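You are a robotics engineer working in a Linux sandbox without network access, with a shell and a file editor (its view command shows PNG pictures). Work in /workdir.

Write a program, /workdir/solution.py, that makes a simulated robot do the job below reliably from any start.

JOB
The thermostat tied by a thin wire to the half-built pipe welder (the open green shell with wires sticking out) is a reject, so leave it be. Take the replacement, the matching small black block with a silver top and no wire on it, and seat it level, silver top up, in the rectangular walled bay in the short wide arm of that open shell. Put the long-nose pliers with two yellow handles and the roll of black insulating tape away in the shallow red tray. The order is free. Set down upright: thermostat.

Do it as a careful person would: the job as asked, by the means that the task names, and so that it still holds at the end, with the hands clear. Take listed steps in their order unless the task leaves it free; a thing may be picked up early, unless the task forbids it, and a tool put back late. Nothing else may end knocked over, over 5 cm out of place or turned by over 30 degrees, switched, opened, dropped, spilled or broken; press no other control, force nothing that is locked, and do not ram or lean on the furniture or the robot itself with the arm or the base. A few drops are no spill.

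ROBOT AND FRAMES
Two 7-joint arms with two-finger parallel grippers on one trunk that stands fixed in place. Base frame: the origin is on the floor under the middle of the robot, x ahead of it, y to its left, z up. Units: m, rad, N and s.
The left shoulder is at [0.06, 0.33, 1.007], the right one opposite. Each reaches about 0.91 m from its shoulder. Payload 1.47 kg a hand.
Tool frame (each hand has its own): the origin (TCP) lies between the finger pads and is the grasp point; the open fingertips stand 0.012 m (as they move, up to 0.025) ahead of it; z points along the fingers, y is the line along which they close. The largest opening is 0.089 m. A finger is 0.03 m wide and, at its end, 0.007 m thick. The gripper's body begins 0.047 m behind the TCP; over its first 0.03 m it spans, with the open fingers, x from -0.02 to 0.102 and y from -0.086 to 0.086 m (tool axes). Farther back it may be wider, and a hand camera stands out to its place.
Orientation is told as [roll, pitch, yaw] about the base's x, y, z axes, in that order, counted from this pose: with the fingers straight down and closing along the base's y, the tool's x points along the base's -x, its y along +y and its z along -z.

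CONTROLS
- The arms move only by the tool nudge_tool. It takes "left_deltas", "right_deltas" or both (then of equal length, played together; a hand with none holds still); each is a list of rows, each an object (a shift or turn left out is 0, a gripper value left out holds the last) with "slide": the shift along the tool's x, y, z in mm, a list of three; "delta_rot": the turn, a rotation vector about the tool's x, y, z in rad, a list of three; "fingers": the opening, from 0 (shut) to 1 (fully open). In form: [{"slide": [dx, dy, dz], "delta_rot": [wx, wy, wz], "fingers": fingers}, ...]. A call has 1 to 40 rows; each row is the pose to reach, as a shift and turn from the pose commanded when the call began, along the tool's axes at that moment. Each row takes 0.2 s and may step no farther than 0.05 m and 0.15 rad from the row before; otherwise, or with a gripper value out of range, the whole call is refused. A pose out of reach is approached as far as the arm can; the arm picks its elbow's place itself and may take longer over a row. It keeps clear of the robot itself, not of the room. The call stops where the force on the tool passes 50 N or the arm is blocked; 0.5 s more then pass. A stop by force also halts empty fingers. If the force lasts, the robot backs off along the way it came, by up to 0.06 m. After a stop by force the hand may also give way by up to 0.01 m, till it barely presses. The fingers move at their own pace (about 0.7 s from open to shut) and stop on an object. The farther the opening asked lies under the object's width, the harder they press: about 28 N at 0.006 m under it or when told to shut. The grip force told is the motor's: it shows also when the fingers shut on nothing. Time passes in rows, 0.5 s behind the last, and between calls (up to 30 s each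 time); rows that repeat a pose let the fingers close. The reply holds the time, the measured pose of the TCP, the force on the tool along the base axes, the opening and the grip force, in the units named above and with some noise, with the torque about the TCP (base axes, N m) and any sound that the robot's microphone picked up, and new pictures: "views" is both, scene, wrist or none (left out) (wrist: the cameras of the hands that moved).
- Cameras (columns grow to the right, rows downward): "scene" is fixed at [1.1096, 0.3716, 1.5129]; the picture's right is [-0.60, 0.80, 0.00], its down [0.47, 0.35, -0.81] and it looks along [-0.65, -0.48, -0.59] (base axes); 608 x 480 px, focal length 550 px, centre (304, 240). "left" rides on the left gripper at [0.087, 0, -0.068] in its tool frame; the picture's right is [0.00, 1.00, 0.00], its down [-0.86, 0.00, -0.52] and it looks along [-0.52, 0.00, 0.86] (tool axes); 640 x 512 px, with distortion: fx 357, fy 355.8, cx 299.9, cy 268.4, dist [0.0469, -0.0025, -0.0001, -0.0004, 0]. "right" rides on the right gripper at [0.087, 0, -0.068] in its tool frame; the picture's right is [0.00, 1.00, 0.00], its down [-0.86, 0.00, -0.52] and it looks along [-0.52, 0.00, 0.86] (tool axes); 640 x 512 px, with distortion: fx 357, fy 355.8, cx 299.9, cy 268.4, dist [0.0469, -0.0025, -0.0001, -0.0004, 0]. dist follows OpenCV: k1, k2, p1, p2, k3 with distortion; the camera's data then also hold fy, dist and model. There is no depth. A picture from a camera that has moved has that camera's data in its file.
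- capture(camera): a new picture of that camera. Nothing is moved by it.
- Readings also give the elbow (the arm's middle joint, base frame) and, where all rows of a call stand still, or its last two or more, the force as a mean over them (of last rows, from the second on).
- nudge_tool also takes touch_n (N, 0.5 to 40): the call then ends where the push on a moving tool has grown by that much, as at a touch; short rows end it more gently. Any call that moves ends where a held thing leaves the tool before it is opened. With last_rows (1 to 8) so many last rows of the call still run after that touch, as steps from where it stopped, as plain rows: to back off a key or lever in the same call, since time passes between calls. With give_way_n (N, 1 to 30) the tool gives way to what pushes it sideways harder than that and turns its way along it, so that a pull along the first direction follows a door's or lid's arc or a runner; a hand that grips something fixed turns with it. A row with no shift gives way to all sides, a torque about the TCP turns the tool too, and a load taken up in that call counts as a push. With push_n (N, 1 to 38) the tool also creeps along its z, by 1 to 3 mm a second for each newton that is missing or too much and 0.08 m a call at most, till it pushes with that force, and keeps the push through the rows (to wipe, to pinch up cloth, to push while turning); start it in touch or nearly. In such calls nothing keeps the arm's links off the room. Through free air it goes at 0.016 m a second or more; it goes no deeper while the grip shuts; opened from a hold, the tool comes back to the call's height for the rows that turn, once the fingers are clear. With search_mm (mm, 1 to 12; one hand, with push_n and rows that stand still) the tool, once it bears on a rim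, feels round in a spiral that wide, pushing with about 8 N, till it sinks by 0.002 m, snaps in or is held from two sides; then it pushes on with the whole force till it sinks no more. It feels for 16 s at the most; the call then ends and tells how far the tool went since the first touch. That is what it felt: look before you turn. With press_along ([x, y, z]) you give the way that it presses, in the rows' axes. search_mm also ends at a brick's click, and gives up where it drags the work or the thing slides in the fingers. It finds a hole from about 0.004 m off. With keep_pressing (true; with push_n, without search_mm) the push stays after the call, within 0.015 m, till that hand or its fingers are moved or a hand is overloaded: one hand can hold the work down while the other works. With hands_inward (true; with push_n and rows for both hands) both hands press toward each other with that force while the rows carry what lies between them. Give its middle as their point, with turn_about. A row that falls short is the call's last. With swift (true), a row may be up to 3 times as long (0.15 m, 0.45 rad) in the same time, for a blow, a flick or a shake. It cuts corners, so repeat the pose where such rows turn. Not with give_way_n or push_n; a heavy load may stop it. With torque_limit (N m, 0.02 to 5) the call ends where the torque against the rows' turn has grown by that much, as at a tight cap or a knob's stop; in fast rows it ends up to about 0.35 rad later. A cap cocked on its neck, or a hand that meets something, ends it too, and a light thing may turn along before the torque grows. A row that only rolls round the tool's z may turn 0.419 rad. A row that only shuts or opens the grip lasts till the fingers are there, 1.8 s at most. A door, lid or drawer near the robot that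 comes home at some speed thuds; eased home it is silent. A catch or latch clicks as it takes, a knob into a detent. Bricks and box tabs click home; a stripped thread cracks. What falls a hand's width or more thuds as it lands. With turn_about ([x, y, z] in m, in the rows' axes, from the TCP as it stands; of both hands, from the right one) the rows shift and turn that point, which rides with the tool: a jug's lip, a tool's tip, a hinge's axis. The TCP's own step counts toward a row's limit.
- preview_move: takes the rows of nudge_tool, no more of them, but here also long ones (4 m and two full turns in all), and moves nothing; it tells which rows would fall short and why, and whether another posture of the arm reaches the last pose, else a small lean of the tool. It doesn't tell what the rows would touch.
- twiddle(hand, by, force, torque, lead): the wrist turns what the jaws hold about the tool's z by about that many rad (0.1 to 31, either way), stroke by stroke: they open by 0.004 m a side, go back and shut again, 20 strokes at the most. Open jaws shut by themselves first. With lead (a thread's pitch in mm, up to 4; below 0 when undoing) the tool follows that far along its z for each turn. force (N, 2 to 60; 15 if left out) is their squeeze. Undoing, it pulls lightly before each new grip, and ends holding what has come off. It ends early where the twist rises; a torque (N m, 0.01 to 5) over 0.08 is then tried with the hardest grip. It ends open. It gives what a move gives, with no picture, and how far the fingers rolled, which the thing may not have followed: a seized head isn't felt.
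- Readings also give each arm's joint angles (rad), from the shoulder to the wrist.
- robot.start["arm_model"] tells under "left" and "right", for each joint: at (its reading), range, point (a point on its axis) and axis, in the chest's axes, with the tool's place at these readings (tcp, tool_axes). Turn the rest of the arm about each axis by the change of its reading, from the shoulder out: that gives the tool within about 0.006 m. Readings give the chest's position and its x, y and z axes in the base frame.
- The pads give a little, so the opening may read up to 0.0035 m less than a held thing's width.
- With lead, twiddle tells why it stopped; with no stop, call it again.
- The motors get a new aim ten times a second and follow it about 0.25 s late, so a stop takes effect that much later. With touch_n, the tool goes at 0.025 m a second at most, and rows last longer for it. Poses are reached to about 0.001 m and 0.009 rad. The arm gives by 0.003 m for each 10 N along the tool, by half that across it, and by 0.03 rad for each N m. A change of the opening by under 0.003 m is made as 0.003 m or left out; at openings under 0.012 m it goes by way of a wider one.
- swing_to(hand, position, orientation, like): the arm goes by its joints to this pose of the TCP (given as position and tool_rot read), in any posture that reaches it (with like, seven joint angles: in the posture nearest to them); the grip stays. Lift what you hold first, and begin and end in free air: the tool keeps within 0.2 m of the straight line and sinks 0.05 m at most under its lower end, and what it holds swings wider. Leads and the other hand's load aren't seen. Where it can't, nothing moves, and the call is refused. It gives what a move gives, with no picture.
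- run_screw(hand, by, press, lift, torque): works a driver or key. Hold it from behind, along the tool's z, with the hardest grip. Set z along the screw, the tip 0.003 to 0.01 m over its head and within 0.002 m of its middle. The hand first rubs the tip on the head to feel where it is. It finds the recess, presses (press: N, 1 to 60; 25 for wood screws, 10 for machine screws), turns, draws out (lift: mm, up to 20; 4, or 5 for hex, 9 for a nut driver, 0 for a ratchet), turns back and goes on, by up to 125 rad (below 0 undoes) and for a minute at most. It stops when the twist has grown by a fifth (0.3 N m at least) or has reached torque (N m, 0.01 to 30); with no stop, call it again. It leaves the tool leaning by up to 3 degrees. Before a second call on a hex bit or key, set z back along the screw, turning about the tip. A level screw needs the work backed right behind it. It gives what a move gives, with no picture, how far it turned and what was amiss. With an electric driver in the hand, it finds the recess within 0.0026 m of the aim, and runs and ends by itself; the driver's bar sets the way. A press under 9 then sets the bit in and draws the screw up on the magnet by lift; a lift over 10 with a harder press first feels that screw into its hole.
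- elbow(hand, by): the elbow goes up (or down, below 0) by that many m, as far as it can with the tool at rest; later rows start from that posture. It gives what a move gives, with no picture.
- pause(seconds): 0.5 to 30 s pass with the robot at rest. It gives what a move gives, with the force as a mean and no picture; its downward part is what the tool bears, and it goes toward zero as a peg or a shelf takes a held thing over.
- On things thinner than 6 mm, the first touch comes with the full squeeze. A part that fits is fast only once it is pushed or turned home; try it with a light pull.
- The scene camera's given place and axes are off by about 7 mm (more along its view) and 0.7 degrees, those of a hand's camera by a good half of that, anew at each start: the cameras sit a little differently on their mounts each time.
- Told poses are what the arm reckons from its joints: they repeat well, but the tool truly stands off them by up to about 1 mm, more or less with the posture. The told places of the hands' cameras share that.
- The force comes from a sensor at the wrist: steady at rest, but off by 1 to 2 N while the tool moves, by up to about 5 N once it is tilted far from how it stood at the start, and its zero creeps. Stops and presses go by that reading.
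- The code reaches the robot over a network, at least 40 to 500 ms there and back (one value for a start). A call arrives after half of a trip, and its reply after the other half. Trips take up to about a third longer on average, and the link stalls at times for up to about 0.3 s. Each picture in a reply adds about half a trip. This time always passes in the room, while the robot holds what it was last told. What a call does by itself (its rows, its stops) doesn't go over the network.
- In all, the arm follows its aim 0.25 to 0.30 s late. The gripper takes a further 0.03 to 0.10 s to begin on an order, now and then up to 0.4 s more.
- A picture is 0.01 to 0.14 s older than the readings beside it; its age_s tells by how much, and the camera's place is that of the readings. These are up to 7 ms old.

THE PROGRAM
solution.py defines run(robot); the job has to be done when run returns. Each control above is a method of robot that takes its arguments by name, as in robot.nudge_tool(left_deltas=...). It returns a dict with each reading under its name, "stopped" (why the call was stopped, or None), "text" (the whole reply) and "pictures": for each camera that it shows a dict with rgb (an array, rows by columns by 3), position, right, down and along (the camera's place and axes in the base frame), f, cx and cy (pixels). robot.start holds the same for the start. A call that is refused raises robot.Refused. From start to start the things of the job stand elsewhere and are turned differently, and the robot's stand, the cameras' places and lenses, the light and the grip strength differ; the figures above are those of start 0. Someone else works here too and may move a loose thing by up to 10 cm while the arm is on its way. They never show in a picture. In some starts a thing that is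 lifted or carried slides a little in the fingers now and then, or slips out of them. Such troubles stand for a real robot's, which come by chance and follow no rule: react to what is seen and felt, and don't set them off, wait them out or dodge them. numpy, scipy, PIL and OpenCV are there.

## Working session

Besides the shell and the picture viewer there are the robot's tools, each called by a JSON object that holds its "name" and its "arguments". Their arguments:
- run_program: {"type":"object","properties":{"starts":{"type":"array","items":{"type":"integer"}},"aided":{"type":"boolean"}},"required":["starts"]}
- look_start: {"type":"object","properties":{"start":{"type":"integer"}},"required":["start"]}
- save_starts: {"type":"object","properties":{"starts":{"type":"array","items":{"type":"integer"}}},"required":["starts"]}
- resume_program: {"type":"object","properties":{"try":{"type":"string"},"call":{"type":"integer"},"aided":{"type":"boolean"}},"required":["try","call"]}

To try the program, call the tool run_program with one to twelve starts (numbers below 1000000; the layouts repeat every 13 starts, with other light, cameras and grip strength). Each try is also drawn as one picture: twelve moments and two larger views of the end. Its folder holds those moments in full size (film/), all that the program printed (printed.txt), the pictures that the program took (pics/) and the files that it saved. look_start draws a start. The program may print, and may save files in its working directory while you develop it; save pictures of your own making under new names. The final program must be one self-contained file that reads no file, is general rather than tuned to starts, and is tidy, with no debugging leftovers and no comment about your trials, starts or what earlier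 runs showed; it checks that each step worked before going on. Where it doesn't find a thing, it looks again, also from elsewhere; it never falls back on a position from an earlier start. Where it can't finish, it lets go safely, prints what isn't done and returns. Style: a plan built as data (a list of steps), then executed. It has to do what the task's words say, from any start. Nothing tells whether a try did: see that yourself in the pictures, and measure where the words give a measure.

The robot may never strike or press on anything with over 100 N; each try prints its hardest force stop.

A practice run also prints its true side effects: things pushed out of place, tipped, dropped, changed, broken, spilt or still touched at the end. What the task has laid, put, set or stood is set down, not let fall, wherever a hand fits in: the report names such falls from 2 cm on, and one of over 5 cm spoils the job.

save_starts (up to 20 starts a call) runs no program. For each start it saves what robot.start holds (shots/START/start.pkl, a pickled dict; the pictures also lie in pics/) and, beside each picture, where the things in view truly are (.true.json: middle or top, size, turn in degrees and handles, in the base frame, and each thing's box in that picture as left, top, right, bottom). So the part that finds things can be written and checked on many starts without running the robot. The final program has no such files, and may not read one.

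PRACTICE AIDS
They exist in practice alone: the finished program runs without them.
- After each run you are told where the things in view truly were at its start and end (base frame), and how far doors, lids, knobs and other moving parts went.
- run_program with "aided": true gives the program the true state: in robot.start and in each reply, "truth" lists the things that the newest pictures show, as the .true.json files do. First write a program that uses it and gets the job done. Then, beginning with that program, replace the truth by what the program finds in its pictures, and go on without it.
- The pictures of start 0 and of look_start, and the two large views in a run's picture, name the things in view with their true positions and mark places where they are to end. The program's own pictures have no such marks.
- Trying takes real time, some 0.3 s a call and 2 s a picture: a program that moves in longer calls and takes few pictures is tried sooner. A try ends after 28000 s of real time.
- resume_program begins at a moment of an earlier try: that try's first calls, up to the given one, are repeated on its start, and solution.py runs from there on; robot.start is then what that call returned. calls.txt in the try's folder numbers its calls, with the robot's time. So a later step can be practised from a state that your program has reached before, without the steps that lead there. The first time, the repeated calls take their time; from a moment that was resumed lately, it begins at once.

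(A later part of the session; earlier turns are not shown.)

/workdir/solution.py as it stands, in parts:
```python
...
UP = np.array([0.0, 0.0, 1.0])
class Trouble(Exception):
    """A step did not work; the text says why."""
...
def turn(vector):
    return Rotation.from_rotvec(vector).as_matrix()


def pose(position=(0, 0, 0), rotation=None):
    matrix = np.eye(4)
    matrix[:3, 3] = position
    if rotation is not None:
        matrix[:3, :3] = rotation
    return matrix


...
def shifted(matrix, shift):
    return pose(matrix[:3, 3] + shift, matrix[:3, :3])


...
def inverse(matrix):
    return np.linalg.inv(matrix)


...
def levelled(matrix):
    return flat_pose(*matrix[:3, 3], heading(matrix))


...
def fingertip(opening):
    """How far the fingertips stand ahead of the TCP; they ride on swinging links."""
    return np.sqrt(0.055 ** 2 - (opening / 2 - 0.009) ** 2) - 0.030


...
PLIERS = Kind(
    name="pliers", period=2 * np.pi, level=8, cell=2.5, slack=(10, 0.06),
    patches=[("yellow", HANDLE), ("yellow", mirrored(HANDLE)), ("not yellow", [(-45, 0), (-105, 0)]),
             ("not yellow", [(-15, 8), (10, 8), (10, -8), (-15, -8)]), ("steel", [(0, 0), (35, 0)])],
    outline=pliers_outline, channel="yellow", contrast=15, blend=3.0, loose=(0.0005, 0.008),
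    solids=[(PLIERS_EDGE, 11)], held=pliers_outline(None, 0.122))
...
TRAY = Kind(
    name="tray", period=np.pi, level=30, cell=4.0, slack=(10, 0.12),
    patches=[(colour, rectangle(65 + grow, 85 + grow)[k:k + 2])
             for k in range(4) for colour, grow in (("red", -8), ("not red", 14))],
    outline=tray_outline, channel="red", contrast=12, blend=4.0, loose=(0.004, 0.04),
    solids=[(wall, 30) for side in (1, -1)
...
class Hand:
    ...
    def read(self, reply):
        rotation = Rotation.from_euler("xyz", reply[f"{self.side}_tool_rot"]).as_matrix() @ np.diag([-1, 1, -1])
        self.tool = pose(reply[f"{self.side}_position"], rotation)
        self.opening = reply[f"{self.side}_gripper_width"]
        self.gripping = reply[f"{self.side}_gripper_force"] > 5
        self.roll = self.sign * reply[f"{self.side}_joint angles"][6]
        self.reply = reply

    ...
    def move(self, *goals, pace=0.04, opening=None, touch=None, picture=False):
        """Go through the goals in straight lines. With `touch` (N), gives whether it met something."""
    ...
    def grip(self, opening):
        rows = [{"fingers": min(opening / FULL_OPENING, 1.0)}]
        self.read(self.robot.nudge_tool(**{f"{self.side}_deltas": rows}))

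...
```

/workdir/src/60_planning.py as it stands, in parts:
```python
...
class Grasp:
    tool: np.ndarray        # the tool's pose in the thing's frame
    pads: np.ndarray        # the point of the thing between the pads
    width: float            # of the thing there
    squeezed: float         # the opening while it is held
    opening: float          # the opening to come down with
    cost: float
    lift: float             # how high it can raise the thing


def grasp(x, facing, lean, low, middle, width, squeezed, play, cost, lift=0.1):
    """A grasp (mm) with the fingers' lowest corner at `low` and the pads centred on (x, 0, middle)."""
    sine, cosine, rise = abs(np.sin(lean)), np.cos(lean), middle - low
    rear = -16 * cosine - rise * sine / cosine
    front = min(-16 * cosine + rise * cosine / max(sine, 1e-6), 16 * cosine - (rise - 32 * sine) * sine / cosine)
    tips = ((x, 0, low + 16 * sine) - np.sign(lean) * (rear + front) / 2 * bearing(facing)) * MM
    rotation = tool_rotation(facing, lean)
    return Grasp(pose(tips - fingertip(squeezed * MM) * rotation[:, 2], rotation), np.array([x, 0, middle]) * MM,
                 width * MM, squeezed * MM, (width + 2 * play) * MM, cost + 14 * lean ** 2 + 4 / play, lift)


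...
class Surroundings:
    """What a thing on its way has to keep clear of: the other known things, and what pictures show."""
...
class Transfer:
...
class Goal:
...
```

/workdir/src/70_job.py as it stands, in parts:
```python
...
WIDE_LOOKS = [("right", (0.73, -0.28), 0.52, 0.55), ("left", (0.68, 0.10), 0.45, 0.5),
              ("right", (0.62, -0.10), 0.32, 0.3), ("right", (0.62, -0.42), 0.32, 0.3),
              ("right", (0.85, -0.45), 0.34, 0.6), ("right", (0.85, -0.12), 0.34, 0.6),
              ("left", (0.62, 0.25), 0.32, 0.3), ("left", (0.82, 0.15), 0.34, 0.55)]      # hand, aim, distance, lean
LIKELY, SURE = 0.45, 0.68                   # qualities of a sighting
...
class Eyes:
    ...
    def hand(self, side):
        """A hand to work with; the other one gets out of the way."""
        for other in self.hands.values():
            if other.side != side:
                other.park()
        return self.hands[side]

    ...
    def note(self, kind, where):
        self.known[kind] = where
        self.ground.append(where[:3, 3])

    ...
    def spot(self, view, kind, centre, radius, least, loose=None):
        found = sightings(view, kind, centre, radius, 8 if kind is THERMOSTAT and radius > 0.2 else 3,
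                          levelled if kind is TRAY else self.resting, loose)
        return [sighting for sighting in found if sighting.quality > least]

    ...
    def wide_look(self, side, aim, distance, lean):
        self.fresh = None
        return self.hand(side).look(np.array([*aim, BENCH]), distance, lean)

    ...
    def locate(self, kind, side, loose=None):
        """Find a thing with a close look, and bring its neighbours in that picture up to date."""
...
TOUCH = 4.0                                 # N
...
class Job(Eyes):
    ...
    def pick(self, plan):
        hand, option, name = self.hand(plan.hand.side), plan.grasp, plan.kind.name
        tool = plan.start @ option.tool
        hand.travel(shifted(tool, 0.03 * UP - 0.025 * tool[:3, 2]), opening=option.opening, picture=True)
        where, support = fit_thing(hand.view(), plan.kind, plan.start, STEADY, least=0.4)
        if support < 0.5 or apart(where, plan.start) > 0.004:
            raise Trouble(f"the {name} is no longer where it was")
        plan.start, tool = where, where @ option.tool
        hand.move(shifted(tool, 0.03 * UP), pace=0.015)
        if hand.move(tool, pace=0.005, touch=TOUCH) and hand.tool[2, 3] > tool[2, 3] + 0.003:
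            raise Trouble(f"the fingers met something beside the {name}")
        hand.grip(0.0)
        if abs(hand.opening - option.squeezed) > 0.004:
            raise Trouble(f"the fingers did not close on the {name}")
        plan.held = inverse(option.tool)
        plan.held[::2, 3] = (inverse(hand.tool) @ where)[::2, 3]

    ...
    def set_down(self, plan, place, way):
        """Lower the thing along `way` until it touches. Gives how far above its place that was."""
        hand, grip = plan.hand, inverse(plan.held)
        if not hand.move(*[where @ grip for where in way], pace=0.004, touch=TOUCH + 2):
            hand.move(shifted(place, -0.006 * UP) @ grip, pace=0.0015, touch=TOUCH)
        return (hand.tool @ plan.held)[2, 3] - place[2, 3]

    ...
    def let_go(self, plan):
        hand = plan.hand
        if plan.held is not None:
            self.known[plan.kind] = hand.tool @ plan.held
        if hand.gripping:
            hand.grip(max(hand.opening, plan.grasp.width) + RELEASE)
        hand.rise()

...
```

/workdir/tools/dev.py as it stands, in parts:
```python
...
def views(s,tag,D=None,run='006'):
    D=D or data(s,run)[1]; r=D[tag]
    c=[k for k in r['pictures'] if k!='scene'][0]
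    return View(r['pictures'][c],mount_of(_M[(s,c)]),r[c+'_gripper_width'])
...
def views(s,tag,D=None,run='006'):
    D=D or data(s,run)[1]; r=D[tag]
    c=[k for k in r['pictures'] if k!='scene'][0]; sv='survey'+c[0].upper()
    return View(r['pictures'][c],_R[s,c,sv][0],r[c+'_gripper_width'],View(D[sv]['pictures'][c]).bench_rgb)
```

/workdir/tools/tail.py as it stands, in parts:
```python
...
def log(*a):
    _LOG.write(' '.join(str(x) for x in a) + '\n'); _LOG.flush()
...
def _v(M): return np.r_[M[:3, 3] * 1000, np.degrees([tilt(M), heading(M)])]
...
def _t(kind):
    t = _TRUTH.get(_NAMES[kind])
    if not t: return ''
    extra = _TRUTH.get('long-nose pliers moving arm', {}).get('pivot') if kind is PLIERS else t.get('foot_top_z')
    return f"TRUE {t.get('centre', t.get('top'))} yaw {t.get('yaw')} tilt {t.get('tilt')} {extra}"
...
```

```bash
cd /workdir && head -110 runs/008_start3/log.txt | cut -c1-260
```

```text
  #1 5.7 nudge l n=25 [0.3997, 0.4499, 1.0802] w 0.0887 0.0 F [-0.2, 0.0, 0.0] q [0.0, -0.4, -0.3, 2.1, -0.1, 1.4, -0.2] el 1.2952   
  #2 11.4 nudge r n=25 [0.5634, -0.2918, 1.1998] w 0.0364 0.0 F [-0.1, -0.5, 0.1] q [0.6, -0.3, -0.5, 1.9, -0.2, 1.0, 0.2] el 1.2991  PIC 
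    mount 0.90 [-0.2  1.1 -1.4  1.9  4.4  5.1]
    spot shell r=0.36 3.1s
    spot tray r=0.36 0.3s 1.00*1.00 [ 767.2 -169.9  795.     1.8   88.8]
    spot pliers r=0.36 0.6s 0.98*0.95 [664.9 -84.6 800.    0.1   1.9] 0.83*0.95 [664.9 -84.5 800.    0.1   2. ]
    spot tape r=0.36 0.3s 0.96*1.00 [ 625.2 -291.2  799.8    0.3    0. ]
    spot thermostat r=0.36 1.7s 1.00*0.94 [605.5  -1.7 800.    0.1  70.1]
  #3 20.5 nudge r n=7 [0.399, -0.4497, 1.0801] w 0.0364 0.1 F [0.3, -0.1, 0.4] q [0.5, -0.5, -0.6, 2.1, -0.3, 1.5, -0.0] el 1.2799   
  #4 24.0 nudge l n=10 [0.5552, 0.1477, 1.1392] w 0.036 0.2 F [0.3, 0.1, -0.4] q [0.3, -0.2, 0.1, 2.0, 0.0, 0.9, -0.0] el 1.3048  PIC 
    mount 0.85 [-2.5  3.7 -4.7  0.3  3.9 -3.5]
    spot shell r=0.36 2.8s 0.91*0.97 [580.1 229.8 799.9   0.   17. ] 0.80*0.97 [580.1 229.8 799.9   0.   17. ]
    spot thermostat r=0.36 1.3s 1.00*0.98 [606.4  -2.5 799.9   0.   71.2]
  #5 31.9 nudge l n=7 [0.5207, 0.2411, 0.926] w 0.036 0.1 F [-0.1, -0.1, 0.0] q [0.2, -0.1, 0.0, 2.4, 0.0, 0.6, -0.0] el 1.3038  PIC 
    spot shell r=0.13 2.9s 0.92*1.00 [580.  229.4 799.6   0.   16.7]
LOCATED shell [580.  229.4 799.6   0.   16.7] TRUE [0.582, 0.229, 0.802] yaw -73.0 tilt None None
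  #6 37.1 nudge l n=7 [0.5542, 0.0289, 0.9051] w 0.036 0.2 F [0.3, -0.1, 0.0] q [0.4, 0.3, 0.2, 2.0, -0.1, 0.6, 0.1] el 1.2769  PIC 
    spot thermostat r=0.13 0.2s 1.00*0.96 [605.7  -2.7 800.    0.   71.1]
    spot pliers r=0.012 0.1s
LOCATED thermostat [605.7  -2.7 800.    0.   71.1] TRUE [0.609, -0.002, 0.815] yaw 71.0 tilt 0 [0.8, 0.83]
PLAN thermostat left Bay cost 3.1 pads [ 0.   0.  15.5] open 37 lean 0 start [ 605.7   -2.7  800.     0.  -108.9] place [580.  229.4 801.6   0.  -73.3] gaps pick 42.0 place 2.8 body 2.0 2.5s
  #7 43.3 nudge l n=13 [0.6058, -0.0026, 0.891] w 0.036 0.0 F [0.1, 0.0, 0.2] q [0.3, 0.7, 0.3, 1.3, -0.2, 1.2, -1.2] el 1.205  PIC 
    refit thermostat support 0.82 moved [-0.9  0.8  0.2 -0.1 -2.3 -0.1] TRUE [0.609, -0.002, 0.815] yaw 71.0 tilt 0 [0.8, 0.83]
  #8 44.5 nudge l n=2 [0.6065, -0.002, 0.8659] w 0.036 0.1 F [0.0, -0.2, 0.4] q [0.3, 0.7, 0.3, 1.4, -0.2, 1.1, -1.2] el 1.199   
  #9 46.4 nudge l n=6 [0.6068, -0.0024, 0.8369] w 0.036 0.0 F [0.1, -0.1, 0.1] q [0.3, 0.7, 0.3, 1.4, -0.2, 1.0, -1.2] el 1.191 touch  
  #10 47.5 nudge l n=1 [0.6068, -0.0024, 0.8366] w 0.0232 28.0 F [-0.2, 0.0, 0.1] q [0.3, 0.7, 0.3, 1.4, -0.2, 1.0, -1.2] el 1.191   
  #11 49.5 nudge l n=6 [0.6071, -0.0023, 0.8737] w 0.0229 28.5 F [-0.1, -0.2, 0.0] q [0.3, 0.7, 0.3, 1.4, -0.2, 1.1, -1.2] el 1.2  PIC 
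    held thermostat support 0.70 moved [ 1.4 -0.   0.1 -0.1 -2.  -0.5] at [ 604.9   -2.2  837.2    0.2 -108.9] TRUE [0.608, -0.002, 0.853] yaw 71.0 tilt 0 [0.837, 0.868]
  #12 53.6 nudge l n=13 [0.5625, 0.2255, 0.8732] w 0.0229 27.5 F [0.2, 0.1, 0.0] q [0.0, 0.3, 0.2, 2.0, -0.1, 0.9, -1.0] el 1.277  PIC 
    held thermostat support 0.75 moved [  0.3  -0.1   0.2  -0.6 -14.5   0.4] at [560.8 225.4 837.    0.9 -73.1] TRUE [0.563, 0.226, 0.852] yaw 107.0 tilt 0 [0.837, 0.868]
    refit shell support 0.97 moved [-0.   0.   0.2 -1.6 -0.1 -3.3] TRUE [0.582, 0.229, 0.802] yaw -73.0 tilt None None
  #13 57.5 nudge l n=12 [0.58, 0.2305, 0.8496] w 0.0229 28.0 F [-0.6, -0.4, 0.0] q [0.0, 0.3, 0.2, 2.0, -0.1, 0.9, -1.0] el 1.265 touch  
  #14 60.1 nudge l n=12 [0.5805, 0.231, 0.8397] w 0.0229 27.9 F [-0.6, -0.2, 1.0] q [0.0, 0.4, 0.2, 2.0, -0.1, 0.8, -1.0] el 1.2629 touch  stopped in row 10 (left hand): the force on the tool changed by as much as was asked; the commanded pose now l
SET DOWN thermostat 1.8 above; off [-0.1  0.9  1.8  0.9 -3.  -3.7]
  #15 61.2 nudge l n=1 [0.5803, 0.23, 0.8399] w 0.0268 0.0 F [-0.6, 0.1, 0.6] q [0.0, 0.4, 0.2, 2.0, -0.1, 0.8, -1.0] el 1.2629   
  #16 62.7 nudge l n=4 [0.5799, 0.2303, 0.8846] w 0.0268 0.1 F [0.1, 0.3, 0.0] q [0.0, 0.3, 0.2, 1.9, -0.1, 0.9, -1.0] el 1.273   
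  #17 65.4 nudge l n=10 [0.5205, 0.2403, 0.9253] w 0.036 0.1 F [0.0, -0.2, 0.1] q [0.0, -0.1, 0.2, 2.4, 0.0, 0.6, -0.0] el 1.3039  PIC 
    spot shell r=0.13 2.6s 0.93*0.93 [579.7 229.1 799.7   0.   16.7]
    spot thermostat r=0.012 0.1s 0.98*1.00 [577.7 230.5 800.6   0.  104.2]
LOCATED shell [579.7 229.1 799.7   0.   16.7] TRUE [0.582, 0.229, 0.802] yaw -73.0 tilt None None
    spot thermostat r=0.13 0.5s 0.98*0.99 [577.4 230.8 803.3   1.6 104.3] 0.79*0.60 [607.5 294.  796.6   2.9 -80.1]
    wire 0.15
LOCATED thermostat [577.4 230.8 803.3   1.6 104.3] TRUE [0.58, 0.232, 0.817] yaw 105.0 tilt 0 [0.802, 0.833]
  #18 71.0 nudge l n=8 [0.3984, 0.4492, 1.0801] w 0.036 0.0 F [0.2, 0.0, 0.2] q [-0.2, -0.4, -0.1, 2.1, -0.1, 1.4, -0.3] el 1.2959   
  #19 74.2 nudge r n=12 [0.7101, -0.1831, 0.9957] w 0.0364 0.0 F [0.2, 0.0, 0.1] q [0.6, 0.5, -0.6, 1.4, 0.3, 1.0, -0.2] el 1.241  PIC 
    spot tray r=0.13 0.2s 0.98*0.99 [ 765.5 -174.4  801.7    1.4   88.5]
    spot pliers r=0.012 0.1s
LOCATED tray [ 765.5 -174.4  801.7    1.4   88.5] TRUE [0.768, -0.172, 0.817] yaw -91.0 tilt 1 [0.8, 0.833]
  #20 76.5 nudge r n=6 [0.5646, -0.2954, 0.9463] w 0.0364 0.1 F [0.0, -0.2, 0.2] q [0.8, -0.0, -0.7, 2.2, -0.0, 0.7, 0.0] el 1.3021  PIC 
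    spot tape r=0.13 0.1s 0.94*1.00 [ 627.1 -292.9  799.6    0.    -0. ]
LOCATED tape [ 627.1 -292.9  799.6    0.    -0. ] TRUE [0.629, -0.291, 0.809] yaw 126.0 tilt 0 [0.8, 0.819]
PLAN tape right Tray cost 7.4 pads [ 0.  0. 11.] open 78 lean 19 start [ 627.1 -292.9  799.6    0.    30. ] place [ 796.9 -197.2  803.7    1.4   58.4] gaps pick 57.2 place 5.0 body 9.0 9.4s
  #21 87.8 nudge r n=6 [0.6186, -0.298, 0.8809] w 0.0776 0.1 F [-0.1, -0.1, -0.1] q [0.6, 0.3, -0.6, 2.1, 0.6, 0.6, -0.9] el 1.2761  PIC 
    refit tape support 1.00 moved [-0.4 -0.6  0.3 -0.5  3.4  0. ] TRUE [0.629, -0.291, 0.809] yaw 126.0 tilt 0 [0.8, 0.819]
  #22 89.1 nudge r n=2 [0.6262, -0.2947, 0.8571] w 0.0776 0.0 F [0.0, -0.1, -0.2] q [0.6, 0.4, -0.6, 2.1, 0.7, 0.6, -1.0] el 1.2659   
  #23 91.0 nudge r n=6 [0.6259, -0.2942, 0.8276] w 0.0776 0.1 F [-0.3, -0.2, -0.1] q [0.5, 0.4, -0.5, 2.1, 0.7, 0.5, -1.1] el 1.257 touch  
  #24 92.6 nudge r n=1 [0.6262, -0.2949, 0.828] w 0.0616 27.9 F [0.3, 0.2, 1.9] q [0.5, 0.4, -0.5, 2.1, 0.7, 0.5, -1.0] el 1.2569   
  #25 94.7 nudge r n=7 [0.6255, -0.2941, 0.8703] w 0.0616 27.8 F [-0.3, -0.3, -0.5] q [0.6, 0.3, -0.6, 2.1, 0.6, 0.6, -0.9] el 1.27  PIC 
    held tape support 1.00 moved [ 0.1 -0.1 -1.1  0.5 10.4 -0. ] at [ 626.2 -295.4  842.3    0.9   30.2] TRUE [0.629, -0.292, 0.852] yaw 126.0 tilt 0 [0.842, 0.861]
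  #26 98.0 nudge r n=11 [0.797, -0.1979, 0.8708] w 0.0616 27.9 F [-0.1, -0.3, -0.8] q [0.3, 1.0, -0.4, 0.9, 0.6, 1.1, -1.1] el 1.116  PIC 
    held tape support 1.00 moved [-0.  -0.1 -0.4  0.5 -1.9 -0. ] at [ 797.1 -198.6  842.1    1.3   58.5] TRUE [0.799, -0.194, 0.852] yaw 154.0 tilt 1 [0.843, 0.862]
    refit tray support 1.00 moved [ -0.3  -0.5  -1.2  -0.7 -19.4  -2.1] TRUE [0.768, -0.172, 0.815] yaw -92.0 tilt 0 [0.8, 0.83]
  #27 100.8 nudge r n=9 [0.7969, -0.1987, 0.8419] w 0.0616 27.2 F [-0.3, -0.3, -0.4] q [0.3, 1.1, -0.3, 0.9, 0.6, 1.1, -1.2] el 1.1079 touch  
  #28 103.7 nudge r n=11 [0.7971, -0.199, 0.8319] w 0.0616 27.7 F [-0.2, -0.2, 0.0] q [0.3, 1.1, -0.3, 0.9, 0.6, 1.1, -1.2] el 1.1069 touch  stopped in row 11 (right hand): the force on the tool changed by as much as was asked; the commanded pose now 
SET DOWN tape 0.1 above; off [ 0.3 -0.6  0.1 -5.6  2.4  1. ]
  #29 104.8 nudge r n=1 [0.7961, -0.1991, 0.8321] w 0.0655 0.1 F [-0.3, -0.4, -0.3] q [0.3, 1.1, -0.3, 0.9, 0.6, 1.1, -1.2] el 1.109   
  #30 106.3 nudge r n=4 [0.7961, -0.1997, 0.8852] w 0.0655 0.1 F [-0.3, 0.1, -0.5] q [0.2, 1.0, -0.3, 0.8, 0.6, 1.2, -1.1] el 1.121   
  #31 108.7 nudge r n=8 [0.7074, -0.1883, 0.996] w 0.0356 0.1 F [0.1, -0.3, -0.3] q [0.7, 0.5, -0.7, 1.4, 0.4, 1.0, -0.2] el 1.2391  PIC 
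    spot tray r=0.13 0.2s 0.97*0.99 [ 765.7 -173.9  799.9    0.9   88.3]
    spot pliers r=0.012 0.1s 0.92*0.90 [665.7 -87.  800.    0.    1. ]
    spot tape r=0.012 0.1s
LOCATED tray [ 765.7 -173.9  799.9    0.9   88.3] TRUE [0.768, -0.172, 0.815] yaw -92.0 tilt 0 [0.8, 0.83]
    spot tape r=0.13 0.1s 0.76*1.00 [ 796.9 -197.8  802.2    0.4    0. ]
    spot tray r=0.012 0.2s 0.97*0.99 [ 765.7 -173.9  799.9    0.8   88.3]
LOCATED tape [ 796.9 -197.8  802.2    0.4    0. ] TRUE [0.798, -0.195, 0.813] yaw 154.0 tilt 0 [0.804, 0.823]
    spot tray r=0.13 0.2s 0.97*0.99 [ 765.7 -173.9  799.9    0.9   88.3]
    spot pliers r=0.012 0.1s 0.92*0.90 [665.8 -87.  800.    0.    1.1]
    spot tape r=0.012 0.0s
LOCATED tray [ 765.7 -173.9  799.9    0.9   88.3] TRUE [0.768, -0.172, 0.815] yaw -92.0 tilt 0 [0.8, 0.83]
  #32 111.3 nudge r n=5 [0.5702, -0.1119, 0.9661] w 0.0356 0.0 F [0.1, -0.3, -0.3] q [1.1, 0.1, -0.7, 2.0, 0.1, 0.7, -0.1] el 1.293  PIC 
    spot pliers r=0.13 0.4s 0.97*0.92 [665.9 -87.4 800.1   0.1   2. ] 0.80*0.67 [ 529.1  -92.1  800.     0.  -178. ]
    spot tray r=0.012 0.2s
LOCATED pliers [665.9 -87.4 800.1   0.1   2. ] TRUE [0.642, -0.078, 0.805] yaw -178.0 tilt 0 [0.668, -0.085, 0.8]
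PLAN pliers right Tray cost 2.3 pads [-63.   0.   6.] open 61 lean 7 start [665.9 -87.4 800.1   0.1   2. ] place [ 789.3 -150.2  801.6    0.9   25.3] gaps pick 55.4 place 5.0 body 3.6 2.4s
  #33 116.3 nudge r n=6 [0.5977, -0.0894, 0.8829] w 0.0608 0.0 F [-0.2, -0.5, -0.3] q [1.0, 0.5, -0.7, 1.8, 0.3, 0.9, 0.2] el 1.246  PIC 
    refit pliers support 0.83 moved [ 1.3 -0.3  0.1 -0.   2.5 -3.5] TRUE [0.642, -0.078, 0.805] yaw -178.0 tilt 0 [0.668, -0.085, 0.8]
  #34 117.5 nudge r n=2 [0.6018, -0.0899, 0.8587] w 0.0608 0.1 F [-0.2, -0.5, 0.2] q [1.0, 0.5, -0.6, 1.8, 0.4, 0.8, 0.2] el 1.2357   
  #35 119.6 nudge r n=7 [0.6018, -0.0895, 0.828] w 0.0608 0.0 F [-0.3, -0.2, -0.3] q [1.0, 0.6, -0.6, 1.8, 0.4, 0.8, 0.2] el 1.2259 touch  
  #36 121.3 nudge r n=1 [0.6018, -0.0898, 0.8285] w 0.0 21.4 F [-0.4, -0.1, -0.3] q [1.0, 0.6, -0.6, 1.8, 0.4, 0.8, 0.1] el 1.2269   stopped in row 1 (right hand): the held thing left the tool; the commanded pose is now the measured one heard: thud
  #37 123.1 nudge r n=1 [0.602, -0.0897, 0.8297] w 0.052 0.0 F [-0.6, -1.0, 2.3] q [1.0, 0.6, -0.6, 1.8, 0.4, 0.8, 0.1] el 1.2269   
  #38 124.6 nudge r n=4 [0.6014, -0.09, 0.8855] w 0.0511 0.0 F [-0.4, -0.3, -0.1] q [1.0, 0.5, -0.6, 1.8, 0.3, 0.9, 0.2] el 1.2439   
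PRINT put the long-nose pliers in the red tray: the fingers did not close on the pliers; looking again
  #39 126.5 nudge r n=6 [0.7084, -0.1871, 0.9953] w 0.0364 0.0 F [-0.2, -0.8, -0.5] q [0.7, 0.5, -0.6, 1.4, 0.4, 1.0, -0.2] el 1.24  PIC 
    spot tray r=0.13 0.2s 0.97*0.99 [ 765.5 -173.8  799.9    0.8   88.3]
    spot pliers r=0.012 0.1s 0.92*0.92 [667.4 -85.5 800.    0.    2. ]
    spot tape r=0.012 0.1s
LOCATED tray [ 765.5 -173.8  799.9    0.8   88.3] TRUE [0.768, -0.172, 0.815] yaw -92.0 tilt 0 [0.8, 0.83]
  #40 128.7 nudge r n=5 [0.572, -0.1099, 0.9655] w 0.0364 0.1 F [0.0, -0.8, -0.3] q [1.0, 0.1, -0.6, 2.0, 0.1, 0.8, -0.1] el 1.2918  PIC 
    spot pliers r=0.13 0.4s 0.98*0.91 [667.5 -85.9 800.    0.1   2.9] 0.79*0.67 [ 530.9  -92.9  800.     0.  -177.1]
    spot tray r=0.012 0.1s
LOCATED pliers [667.5 -85.9 800.    0.1   2.9] TRUE [0.643, -0.077, 0.805] yaw -177.0 tilt 0 [0.67, -0.084, 0.8]
PLAN pliers right Tray cost 1.9 pads [-63.   0.   6.] open 61 lean 7 start [667.5 -85.9 800.    0.1   2.9] place [ 789.1 -150.1  801.7    0.8   25.3] gaps pick 55.4 place 5.0 body 4.0 2.6s
  #41 133.5 nudge r n=5 [0.5999, -0.0895, 0.8827] w 0.0612 0.0 F [-0.5, -0.5, 0.0] q [1.0, 0.5, -0.6, 1.8, 0.3, 0.9, 0.2] el 1.2461  PIC 
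    refit pliers support 0.87 moved [ 1.2 -0.5  0.1  0.   2.2 -5.4] TRUE [0.643, -0.077, 0.805] yaw -177.0 tilt 0 [0.67, -0.084, 0.8]
  #42 134.7 nudge r n=2 [0.6032, -0.0895, 0.8579] w 0.0612 0.0 F [0.0, -0.2, 0.0] q [0.9, 0.5, -0.6, 1.8, 0.3, 0.8, 0.2] el 1.2379   
  #43 136.6 nudge r n=6 [0.6038, -0.0896, 0.8285] w 0.0612 0.0 F [-0.1, -0.6, -0.1] q [0.9, 0.6, -0.6, 1.8, 0.4, 0.8, 0.1] el 1.2279 touch  
  #44 138.1 nudge r n=1 [0.6039, -0.0895, 0.8294] w 0.0292 27.8 F [-0.8, -0.8, 2.5] q [0.9, 0.6, -0.6, 1.8, 0.4, 0.8, 0.2] el 1.2291    heard: thud
  #45 139.2 nudge r n=7 [0.6036, -0.0892, 0.8454] w 0.0 22.6 F [-0.3, -0.3, -0.5] q [0.9, 0.5, -0.6, 1.8, 0.3, 0.8, 0.2] el 1.234  PIC stopped in row 3 (right hand): the held thing left the tool; the commanded pose is now the measured one
  #46 140.6 nudge r n=1 [0.6034, -0.0893, 0.8452] w 0.0508 0.1 F [-0.2, -0.4, -0.1] q [0.9, 0.5, -0.6, 1.8, 0.3, 0.8, 0.2] el 1.234   
  #47 141.9 nudge r n=3 [0.6034, -0.0892, 0.8849] w 0.0508 0.0 F [-0.5, -0.6, -0.3] q [0.9, 0.5, -0.6, 1.8, 0.3, 0.9, 0.2] el 1.246   
```

View /workdir/runs/008_start3/film.png

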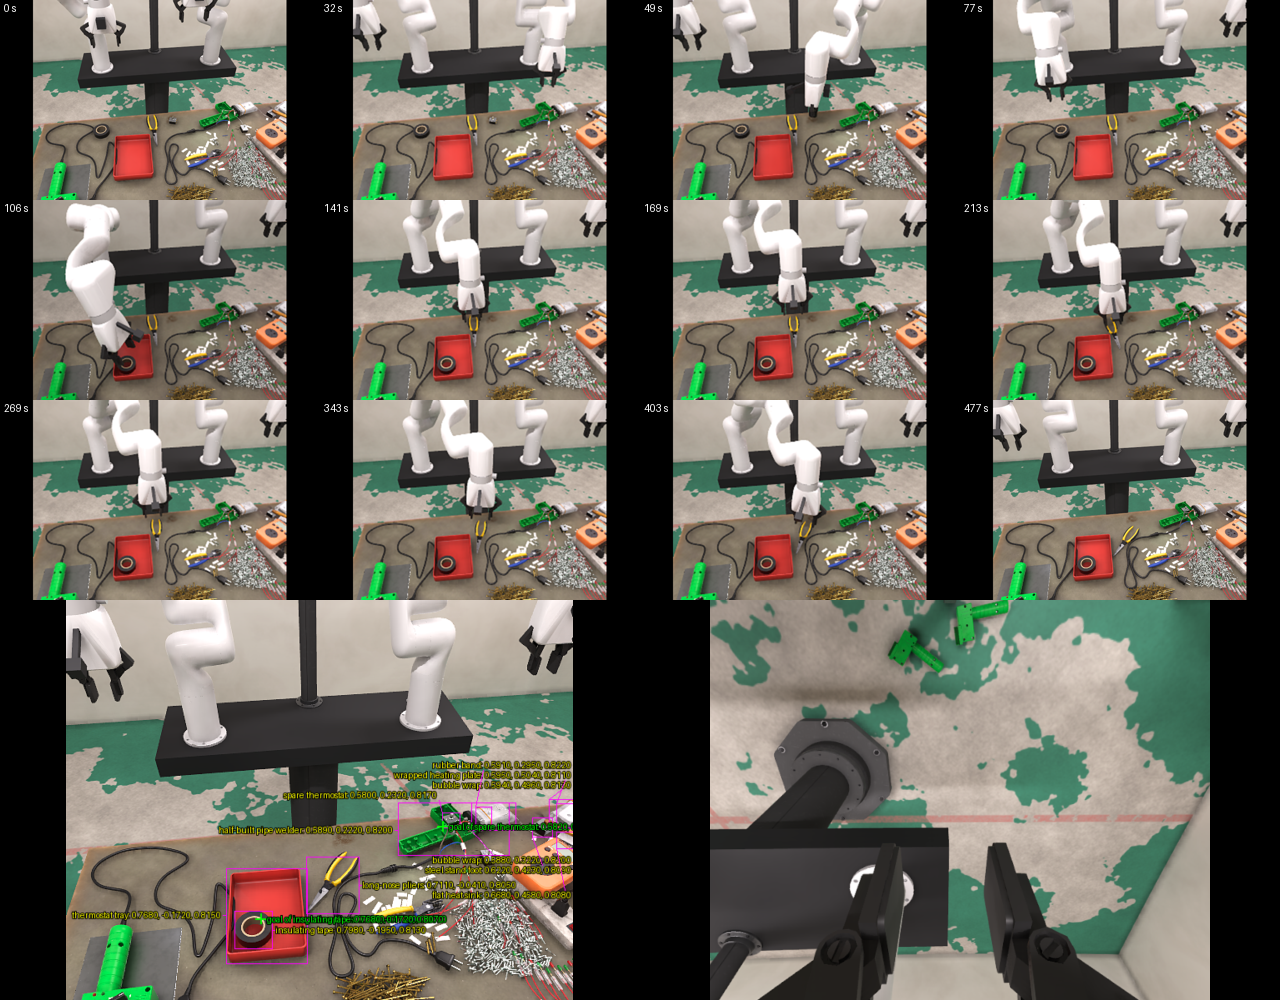

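```bash
cd /workdir && sed -n 111,175p runs/008_start3/log.txt | grep -v spot | cut -c1-230; ls runs/008_start3/pics | head -40 | tr '\n' ' '
```

```text
PRINT put the long-nose pliers in the red tray: the right arm stopped in row 3 (right hand): the held thing left the tool; the commanded pose is now the measured one; looking again
  #48 143.8 nudge r n=6 [0.7075, -0.1875, 0.9956] w 0.0356 0.0 F [-0.2, -0.6, -0.1] q [0.7, 0.5, -0.6, 1.4, 0.3, 1.0, -0.2] el 1.242  PIC 
LOCATED tray [ 765.7 -173.9  800.2    1.1   88.2] TRUE [0.768, -0.172, 0.815] yaw -92.0 tilt 0 [0.8, 0.83]
  #49 146.1 nudge r n=5 [0.5764, -0.1083, 0.9656] w 0.0356 0.1 F [0.0, -0.3, -0.1] q [0.9, 0.1, -0.5, 2.0, 0.1, 0.8, -0.1] el 1.291  PIC 
LOCATED pliers [671.6 -89.1 800.1   0.1  -3.8] TRUE [0.648, -0.077, 0.805] yaw 176.0 tilt 0 [0.674, -0.087, 0.8]
PLAN pliers right Tray cost 1.7 pads [-63.   0.   6.] open 61 lean 7 start [671.6 -89.1 800.1   0.1  -3.8] place [ 787.4 -152.4  801.8    1.1   27.2] gaps pick 54.8 place 5.8 body 4.0 2.5s
  #50 151.1 nudge r n=6 [0.6031, -0.0841, 0.8823] w 0.0608 0.0 F [-0.1, -0.3, -0.1] q [0.9, 0.5, -0.6, 1.7, 0.3, 0.9, 0.3] el 1.2428  PIC 
    refit pliers support 0.86 moved [ 0.9  0.1  0.1  0.1  3.  -1.4] TRUE [0.648, -0.077, 0.805] yaw 176.0 tilt 0 [0.674, -0.087, 0.8]
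  #51 152.4 nudge r n=2 [0.6075, -0.085, 0.8582] w 0.0608 0.0 F [-0.3, -0.7, 0.0] q [0.9, 0.5, -0.6, 1.7, 0.3, 0.8, 0.3] el 1.2351   
  #52 154.5 nudge r n=7 [0.6071, -0.0852, 0.8279] w 0.0608 0.1 F [-0.2, -0.3, 0.2] q [0.9, 0.6, -0.5, 1.8, 0.3, 0.8, 0.3] el 1.225 touch  
  #53 156.9 nudge r n=1 [0.6083, -0.0855, 0.8342] w 0.0 23.2 F [-0.6, -0.4, 1.7] q [0.9, 0.6, -0.5, 1.8, 0.3, 0.8, 0.3] el 1.2269   stopped in row 1 (right hand): the held thing left the tool; the commanded pose is now the measure
  #54 158.2 nudge r n=1 [0.6087, -0.0855, 0.8334] w 0.0511 0.1 F [-0.1, -0.5, 0.2] q [0.9, 0.6, -0.5, 1.8, 0.3, 0.8, 0.3] el 1.226   
  #55 159.7 nudge r n=4 [0.6089, -0.0857, 0.891] w 0.0511 0.1 F [-0.2, -0.3, 0.2] q [0.9, 0.5, -0.6, 1.7, 0.3, 0.9, 0.3] el 1.243   
PRINT put the long-nose pliers in the red tray: the right arm did not get there; looking again
  #56 161.8 nudge r n=6 [0.7072, -0.1866, 0.9951] w 0.0364 0.1 F [-0.3, -0.8, 0.1] q [0.6, 0.5, -0.5, 1.5, 0.3, 1.0, -0.2] el 1.2441  PIC 
LOCATED tray [ 765.7 -173.9  800.1    1.1   88.3] TRUE [0.768, -0.172, 0.815] yaw -92.0 tilt 0 [0.8, 0.83]
  #57 163.9 nudge r n=5 [0.5791, -0.1082, 0.9654] w 0.0364 0.1 F [-0.1, -0.8, -0.5] q [0.9, 0.1, -0.5, 2.0, 0.1, 0.8, -0.1] el 1.2902  PIC 
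LOCATED pliers [674.5 -88.  800.1   0.1  -2.6] TRUE [0.651, -0.076, 0.805] yaw 177.0 tilt 0 [0.677, -0.086, 0.8]
PLAN pliers right Tray cost 2.8 pads [-63.   0.   6.] open 61 lean 7 start [674.5 -88.  800.1   0.1  -2.6] place [ 789.3 -151.7  801.7    1.1   25.3] gaps pick 54.9 place 5.0 body 3.2 2.3s
  #58 168.6 nudge r n=6 [0.6058, -0.085, 0.8832] w 0.0612 0.1 F [-0.2, -0.5, 0.2] q [0.9, 0.5, -0.5, 1.7, 0.2, 0.9, 0.3] el 1.2439  PIC 
    refit pliers support 0.82 moved [ 1.3 -0.2  0.1  0.1  2.7 -1.9] TRUE [0.651, -0.076, 0.805] yaw 177.0 tilt 0 [0.677, -0.086, 0.8]
  #59 169.9 nudge r n=2 [0.6105, -0.0849, 0.8579] w 0.0612 0.0 F [-0.2, -0.8, -0.3] q [0.9, 0.5, -0.5, 1.7, 0.3, 0.8, 0.3] el 1.2349   
  #60 171.8 nudge r n=6 [0.6103, -0.0849, 0.8279] w 0.0612 0.0 F [-0.3, -0.2, 0.0] q [0.8, 0.6, -0.5, 1.8, 0.3, 0.8, 0.3] el 1.226 touch  
  #61 173.8 nudge r n=1 [0.6121, -0.0859, 0.8344] w 0.0 22.5 F [-0.7, -0.5, 1.7] q [0.8, 0.6, -0.5, 1.7, 0.3, 0.8, 0.3] el 1.2269   stopped in row 1 (right hand): the held thing left the tool; the commanded pose is now the measure
  #62 175.1 nudge r n=1 [0.6122, -0.086, 0.8332] w 0.0504 0.2 F [-0.3, -0.4, 0.3] q [0.8, 0.6, -0.5, 1.8, 0.3, 0.8, 0.3] el 1.2269   
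  #63 176.6 nudge r n=4 [0.6117, -0.0864, 0.8905] w 0.0504 0.0 F [-0.3, -0.7, 0.0] q [0.9, 0.5, -0.5, 1.7, 0.2, 0.9, 0.3] el 1.244   
PRINT put the long-nose pliers in the red tray: the fingers did not close on the pliers; looking again
  #64 178.5 nudge r n=6 [0.7091, -0.1876, 0.9995] w 0.0356 0.0 F [-0.2, -0.8, 0.1] q [0.6, 0.5, -0.5, 1.4, 0.3, 1.0, -0.2] el 1.2442  PIC 
LOCATED tray [ 765.6 -173.8  800.1    0.8   88.3] TRUE [0.768, -0.172, 0.815] yaw -92.0 tilt 0 [0.8, 0.83]
  #65 180.9 nudge r n=5 [0.5821, -0.1105, 0.9681] w 0.0356 0.0 F [-0.1, -0.8, 0.0] q [0.8, 0.1, -0.4, 2.0, 0.1, 0.8, -0.1] el 1.29  PIC 
LOCATED pliers [677.4 -86.7 800.    0.1   2. ] TRUE [0.653, -0.077, 0.805] yaw -178.0 tilt 0 [0.679, -0.084, 0.8]
PLAN pliers right Tray cost 1.7 pads [-63.   0.   6.] open 61 lean 7 start [677.4 -86.7 800.    0.1   2. ] place [ 789.3 -150.1  801.9    0.8   25.3] gaps pick 50.4 place 6.0 body 4.0 2.5s
  #66 187.0 nudge r n=11 [0.3996, -0.4505, 1.0804] w 0.0356 0.0 F [-0.3, -0.4, -0.1] q [0.5, -0.5, -0.6, 2.1, -0.3, 1.5, -0.0] el 1.2809   
  #67 190.3 nudge l n=9 [0.5194, 0.241, 0.9257] w 0.036 0.0 F [-0.3, 0.5, -0.3] q [0.0, -0.1, 0.1, 2.4, 0.0, 0.6, -0.0] el 1.3039  PIC 
LOCATED shell [579.8 229.5 799.8   0.   16.7] TRUE [0.582, 0.229, 0.802] yaw -73.0 tilt None None
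    wire 0.14
LOCATED thermostat [577.3 231.1 803.1   1.7 104.1] TRUE [0.58, 0.232, 0.817] yaw 105.0 tilt 0 [0.802, 0.833]
  #68 195.8 nudge l n=8 [0.3995, 0.4515, 1.08] w 0.036 0.1 F [-0.3, 0.5, 0.1] q [-0.2, -0.4, -0.1, 2.1, -0.1, 1.4, -0.3] el 1.2969   
  #69 198.8 nudge r n=12 [0.7085, -0.1866, 0.9965] w 0.0356 0.1 F [0.1, -0.7, 0.6] q [0.6, 0.5, -0.6, 1.4, 0.3, 1.0, -0.2] el 1.2432  PIC 
LOCATED tray [ 765.8 -173.6  800.9    0.8   88.3] TRUE [0.768, -0.172, 0.815] yaw -92.0 tilt 0 [0.8, 0.83]
000_left.json 000_left.png 000_right.json 000_right.png 000_scene.json 000_scene.png 003_right.json 003_right.png 007_left.json 007_left.png 008_left.json 008_left.png 010_left.json 010_left.png 012_left.json 012_left.png 017_left.json 017_left.png 019_left.json 019_left.png 026_left.json 026_left.png 029_right.json 029_right.png 030_right.json 030_right.png 032_right.json 032_right.png 037_right.json 037_right.png 039_right.json 039_right.png 046_right.json 046_right.png 047_right.json 047_right.png 048_right.json 048_right.png 056_right.json 056_right.png 
```

```bash
cd /workdir && python - <<'E'
p='src/70_job.py'; s=open(p).read()
s=s.replace("""        if hand.move(tool, pace=0.005, touch=TOUCH) and hand.tool[2, 3] > tool[2, 3] + 0.003:
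            raise Trouble(f"the fingers met something beside the {name}")
        hand.grip(0.0)
""","""        met = hand.move(tool, pace=0.005, touch=TOUCH)
        if option.grounded and not met:
            hand.move(shifted(tool, -0.009 * UP), pace=0.0015, touch=TOUCH)
        if hand.tool[2, 3] > tool[2, 3] + (0.0 if option.grounded else 0.003):
            raise Trouble(f"the fingers met something beside the {name}")
        if option.grounded:
            hand.move(hand.aim @ pose((0, 0, fingertip(option.opening) - fingertip(option.width))))
        hand.grip(0.0)
""")
open(p,'w').write(s)
p='src/60_planning.py'; s=open(p).read()
s=s.replace("""    lift: float             # how high it can raise the thing
""","""    lift: float             # how high it can raise the thing
    grounded: bool          # whether the fingertips have to feel for the bench first
""")
s=s.replace("cost + 14 * lean ** 2 + 4 / play, lift)","cost + 14 * lean ** 2 + 4 / play, lift, low < 1)")
open(p,'w').write(s)
E
cat > tools/exp1.py <<'E'

def _run(robot):
    job = Job(robot); hand = job.hand('right')
    v = job.wide_look(*WIDE_LOOKS[0]); job.views.append(v)
    for kind in (TRAY, PLIERS): job.note(kind, job.spot(v, kind, (0.73, -0.28), 0.36, SURE)[0].pose)
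    home = levelled(job.known[PLIERS]); home = shifted(home, (-0.01, 0.02, 0))
    opts = [(-63, 0, 0, 47, 32), (-63, 0, 0.12, 47, 32), (-63, 0, 0.24, 47, 32), (-63, 0, 0.48, 47, 32), (-47, 0, 0, 47, 32), (-47, 0, 0.24, 47, 32), (-82, 0, 0, 47, 32), (-82, 0, 0.24, 47, 32),
            (-4, 0, 0, 18, 18), (-4, 0, 0.24, 18, 18), (-4, 0, 0.48, 18, 18), (-24, 0, 0, 34, 26), (-24, 0, 0.36, 30, 24)]
    for x, facing, lean, w, sq in opts:
        log('=== option', x, facing, lean)
        try:
            job.fresh = None; job.locate(PLIERS, 'right')
            o = grasp(x, facing, lean, 0, 4.5, w, sq, 6, 0)
            plan = Transfer(PLIERS, hand, o, job.known[PLIERS], home, Goal(), Surroundings(job.known, PLIERS, TRAY, job.views), 0)
            try:
                try: job.pick(plan)
                except Trouble as t:
                    log('pick', t)
                    if hand.opening < 0.008 or not hand.gripping: raise
                    plan.held = inverse(hand.tool) @ plan.start
                hand.move(shifted(hand.aim, 0.04 * UP), pace=0.008, picture=True)
                log('RES up', x, lean, 'w', hand.opening, 'exp', _v(hand.tool @ plan.held), _t(PLIERS))
                a = hand.aim
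                hand.move(shifted(a, (0, 0.08, 0.02)) @ pose(rotation=turn((0, 0, 0.5))), a, pace=0.02, picture=True)
                log('RES shaken', x, lean, 'w', hand.opening, 'exp', _v(hand.tool @ plan.held), _t(PLIERS))
                hand.move(shifted(home, 0.04 * UP) @ inverse(plan.held), pace=0.012)
                job.set_down(plan, home, [shifted(home, 0.008 * UP)])
            finally:
                job.let_go(plan)
        except Trouble as t:
            log('RES trouble', x, lean, t)
E
cat src/*.py tools/tail.py tools/exp1.py > solution.py
```

```text
(no output)
```

{"name": "run_program", "arguments": {"starts": [3], "aided": true}}

```text
start 3: the program ran to its end; ended at 367 s after 179 calls; force stops 1, the hardest at 50 N; side effects: none; picture: runs/009_start3/film.png
truly, at the start (base frame, m): spare thermostat middle [0.609, -0.002, 0.815], turned 71.0 degrees; thermostat bay of the half-built welder top [0.582, 0.229, 0.802], turned -73.0 degrees; long-nose pliers middle [0.642, -0.078, 0.805], turned -178.0 degrees; thermostat tray middle [0.768, -0.172, 0.817], turned -91.0 degrees; insulating tape middle [0.629, -0.291, 0.809], turned 126.0 degrees; long-nose pliers moving arm middle [0.615, -0.1, 0.805], turned to 0.0 degrees (shut 0.0, open -14.0); cord brown core middle [0.611, 0.207, 0.822]; finished welder flex middle [0.705, -0.346, 0.805]; short red lamp lead middle [0.615, 0.247, 0.826]; short lead sleeve middle [0.619, 0.255, 0.829], turned -23.0 degrees; half-built pipe welder middle [0.589, 0.222, 0.82], turned -73.0 degrees; rubber band middle [0.591, 0.295, 0.822]; long red lamp lead middle [0.652, 0.216, 0.825]; cord blue core middle [0.659, 0.197, 0.823]; bubble wrap middle [0.588, 0.322, 0.82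], its own corners [[0.592, 0.369, 0.817], [0.612, 0.295, 0.827], [0.63, 0.283, 0.826], [0.6, 0.365, 0.809]], 44% lying open; splice sleeve middle [0.668, 0.213, 0.827], turned -23.0 degrees
truly, at the end (base frame, m): spare thermostat middle [0.609, -0.002, 0.815], turned 71.0 degrees; thermostat bay of the half-built welder top [0.582, 0.229, 0.802], turned -73.0 degrees; long-nose pliers middle [0.628, -0.056, 0.805], turned -175.0 degrees; thermostat tray middle [0.768, -0.172, 0.817], turned -91.0 degrees; insulating tape middle [0.629, -0.291, 0.809], turned 126.0 degrees; long-nose pliers moving arm middle [0.603, -0.079, 0.805], turned to 0.0 degrees (shut 0.0, open -14.0); wide sleeve middle [0.756, 0.016, 0.801], turned -60.0 degrees; cord grommet middle [0.666, 0.106, 0.808], turned -75.0 degrees; half-built welder flex middle [0.791, -0.02, 0.804]; wide sleeve middle [0.774, 0.027, 0.801], turned -40.0 degrees; wide sleeve middle [0.784, 0.038, 0.801], turned 4.0 degrees; wide sleeve middle [0.768, 0.062, 0.802], turned -26.0 degrees; wide sleeve middle [0.75, 0.079, 0.801], turned -103.0 degrees; wide sleeve middle [0.783, 0.048, 0.802], turned 8.0 degrees; wide sleeve middle [0.776, 0.065, 0.801], turned -23.0 degrees; wide sleeve middle [0.808, 0.016, 0.801], turned 9.0 degrees
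truly, parts that move: long-nose pliers moving arm turns from 0 (shut) to -14 (open) degrees: 0 at the start, -14 to 0 on the way, 0 at the end
```

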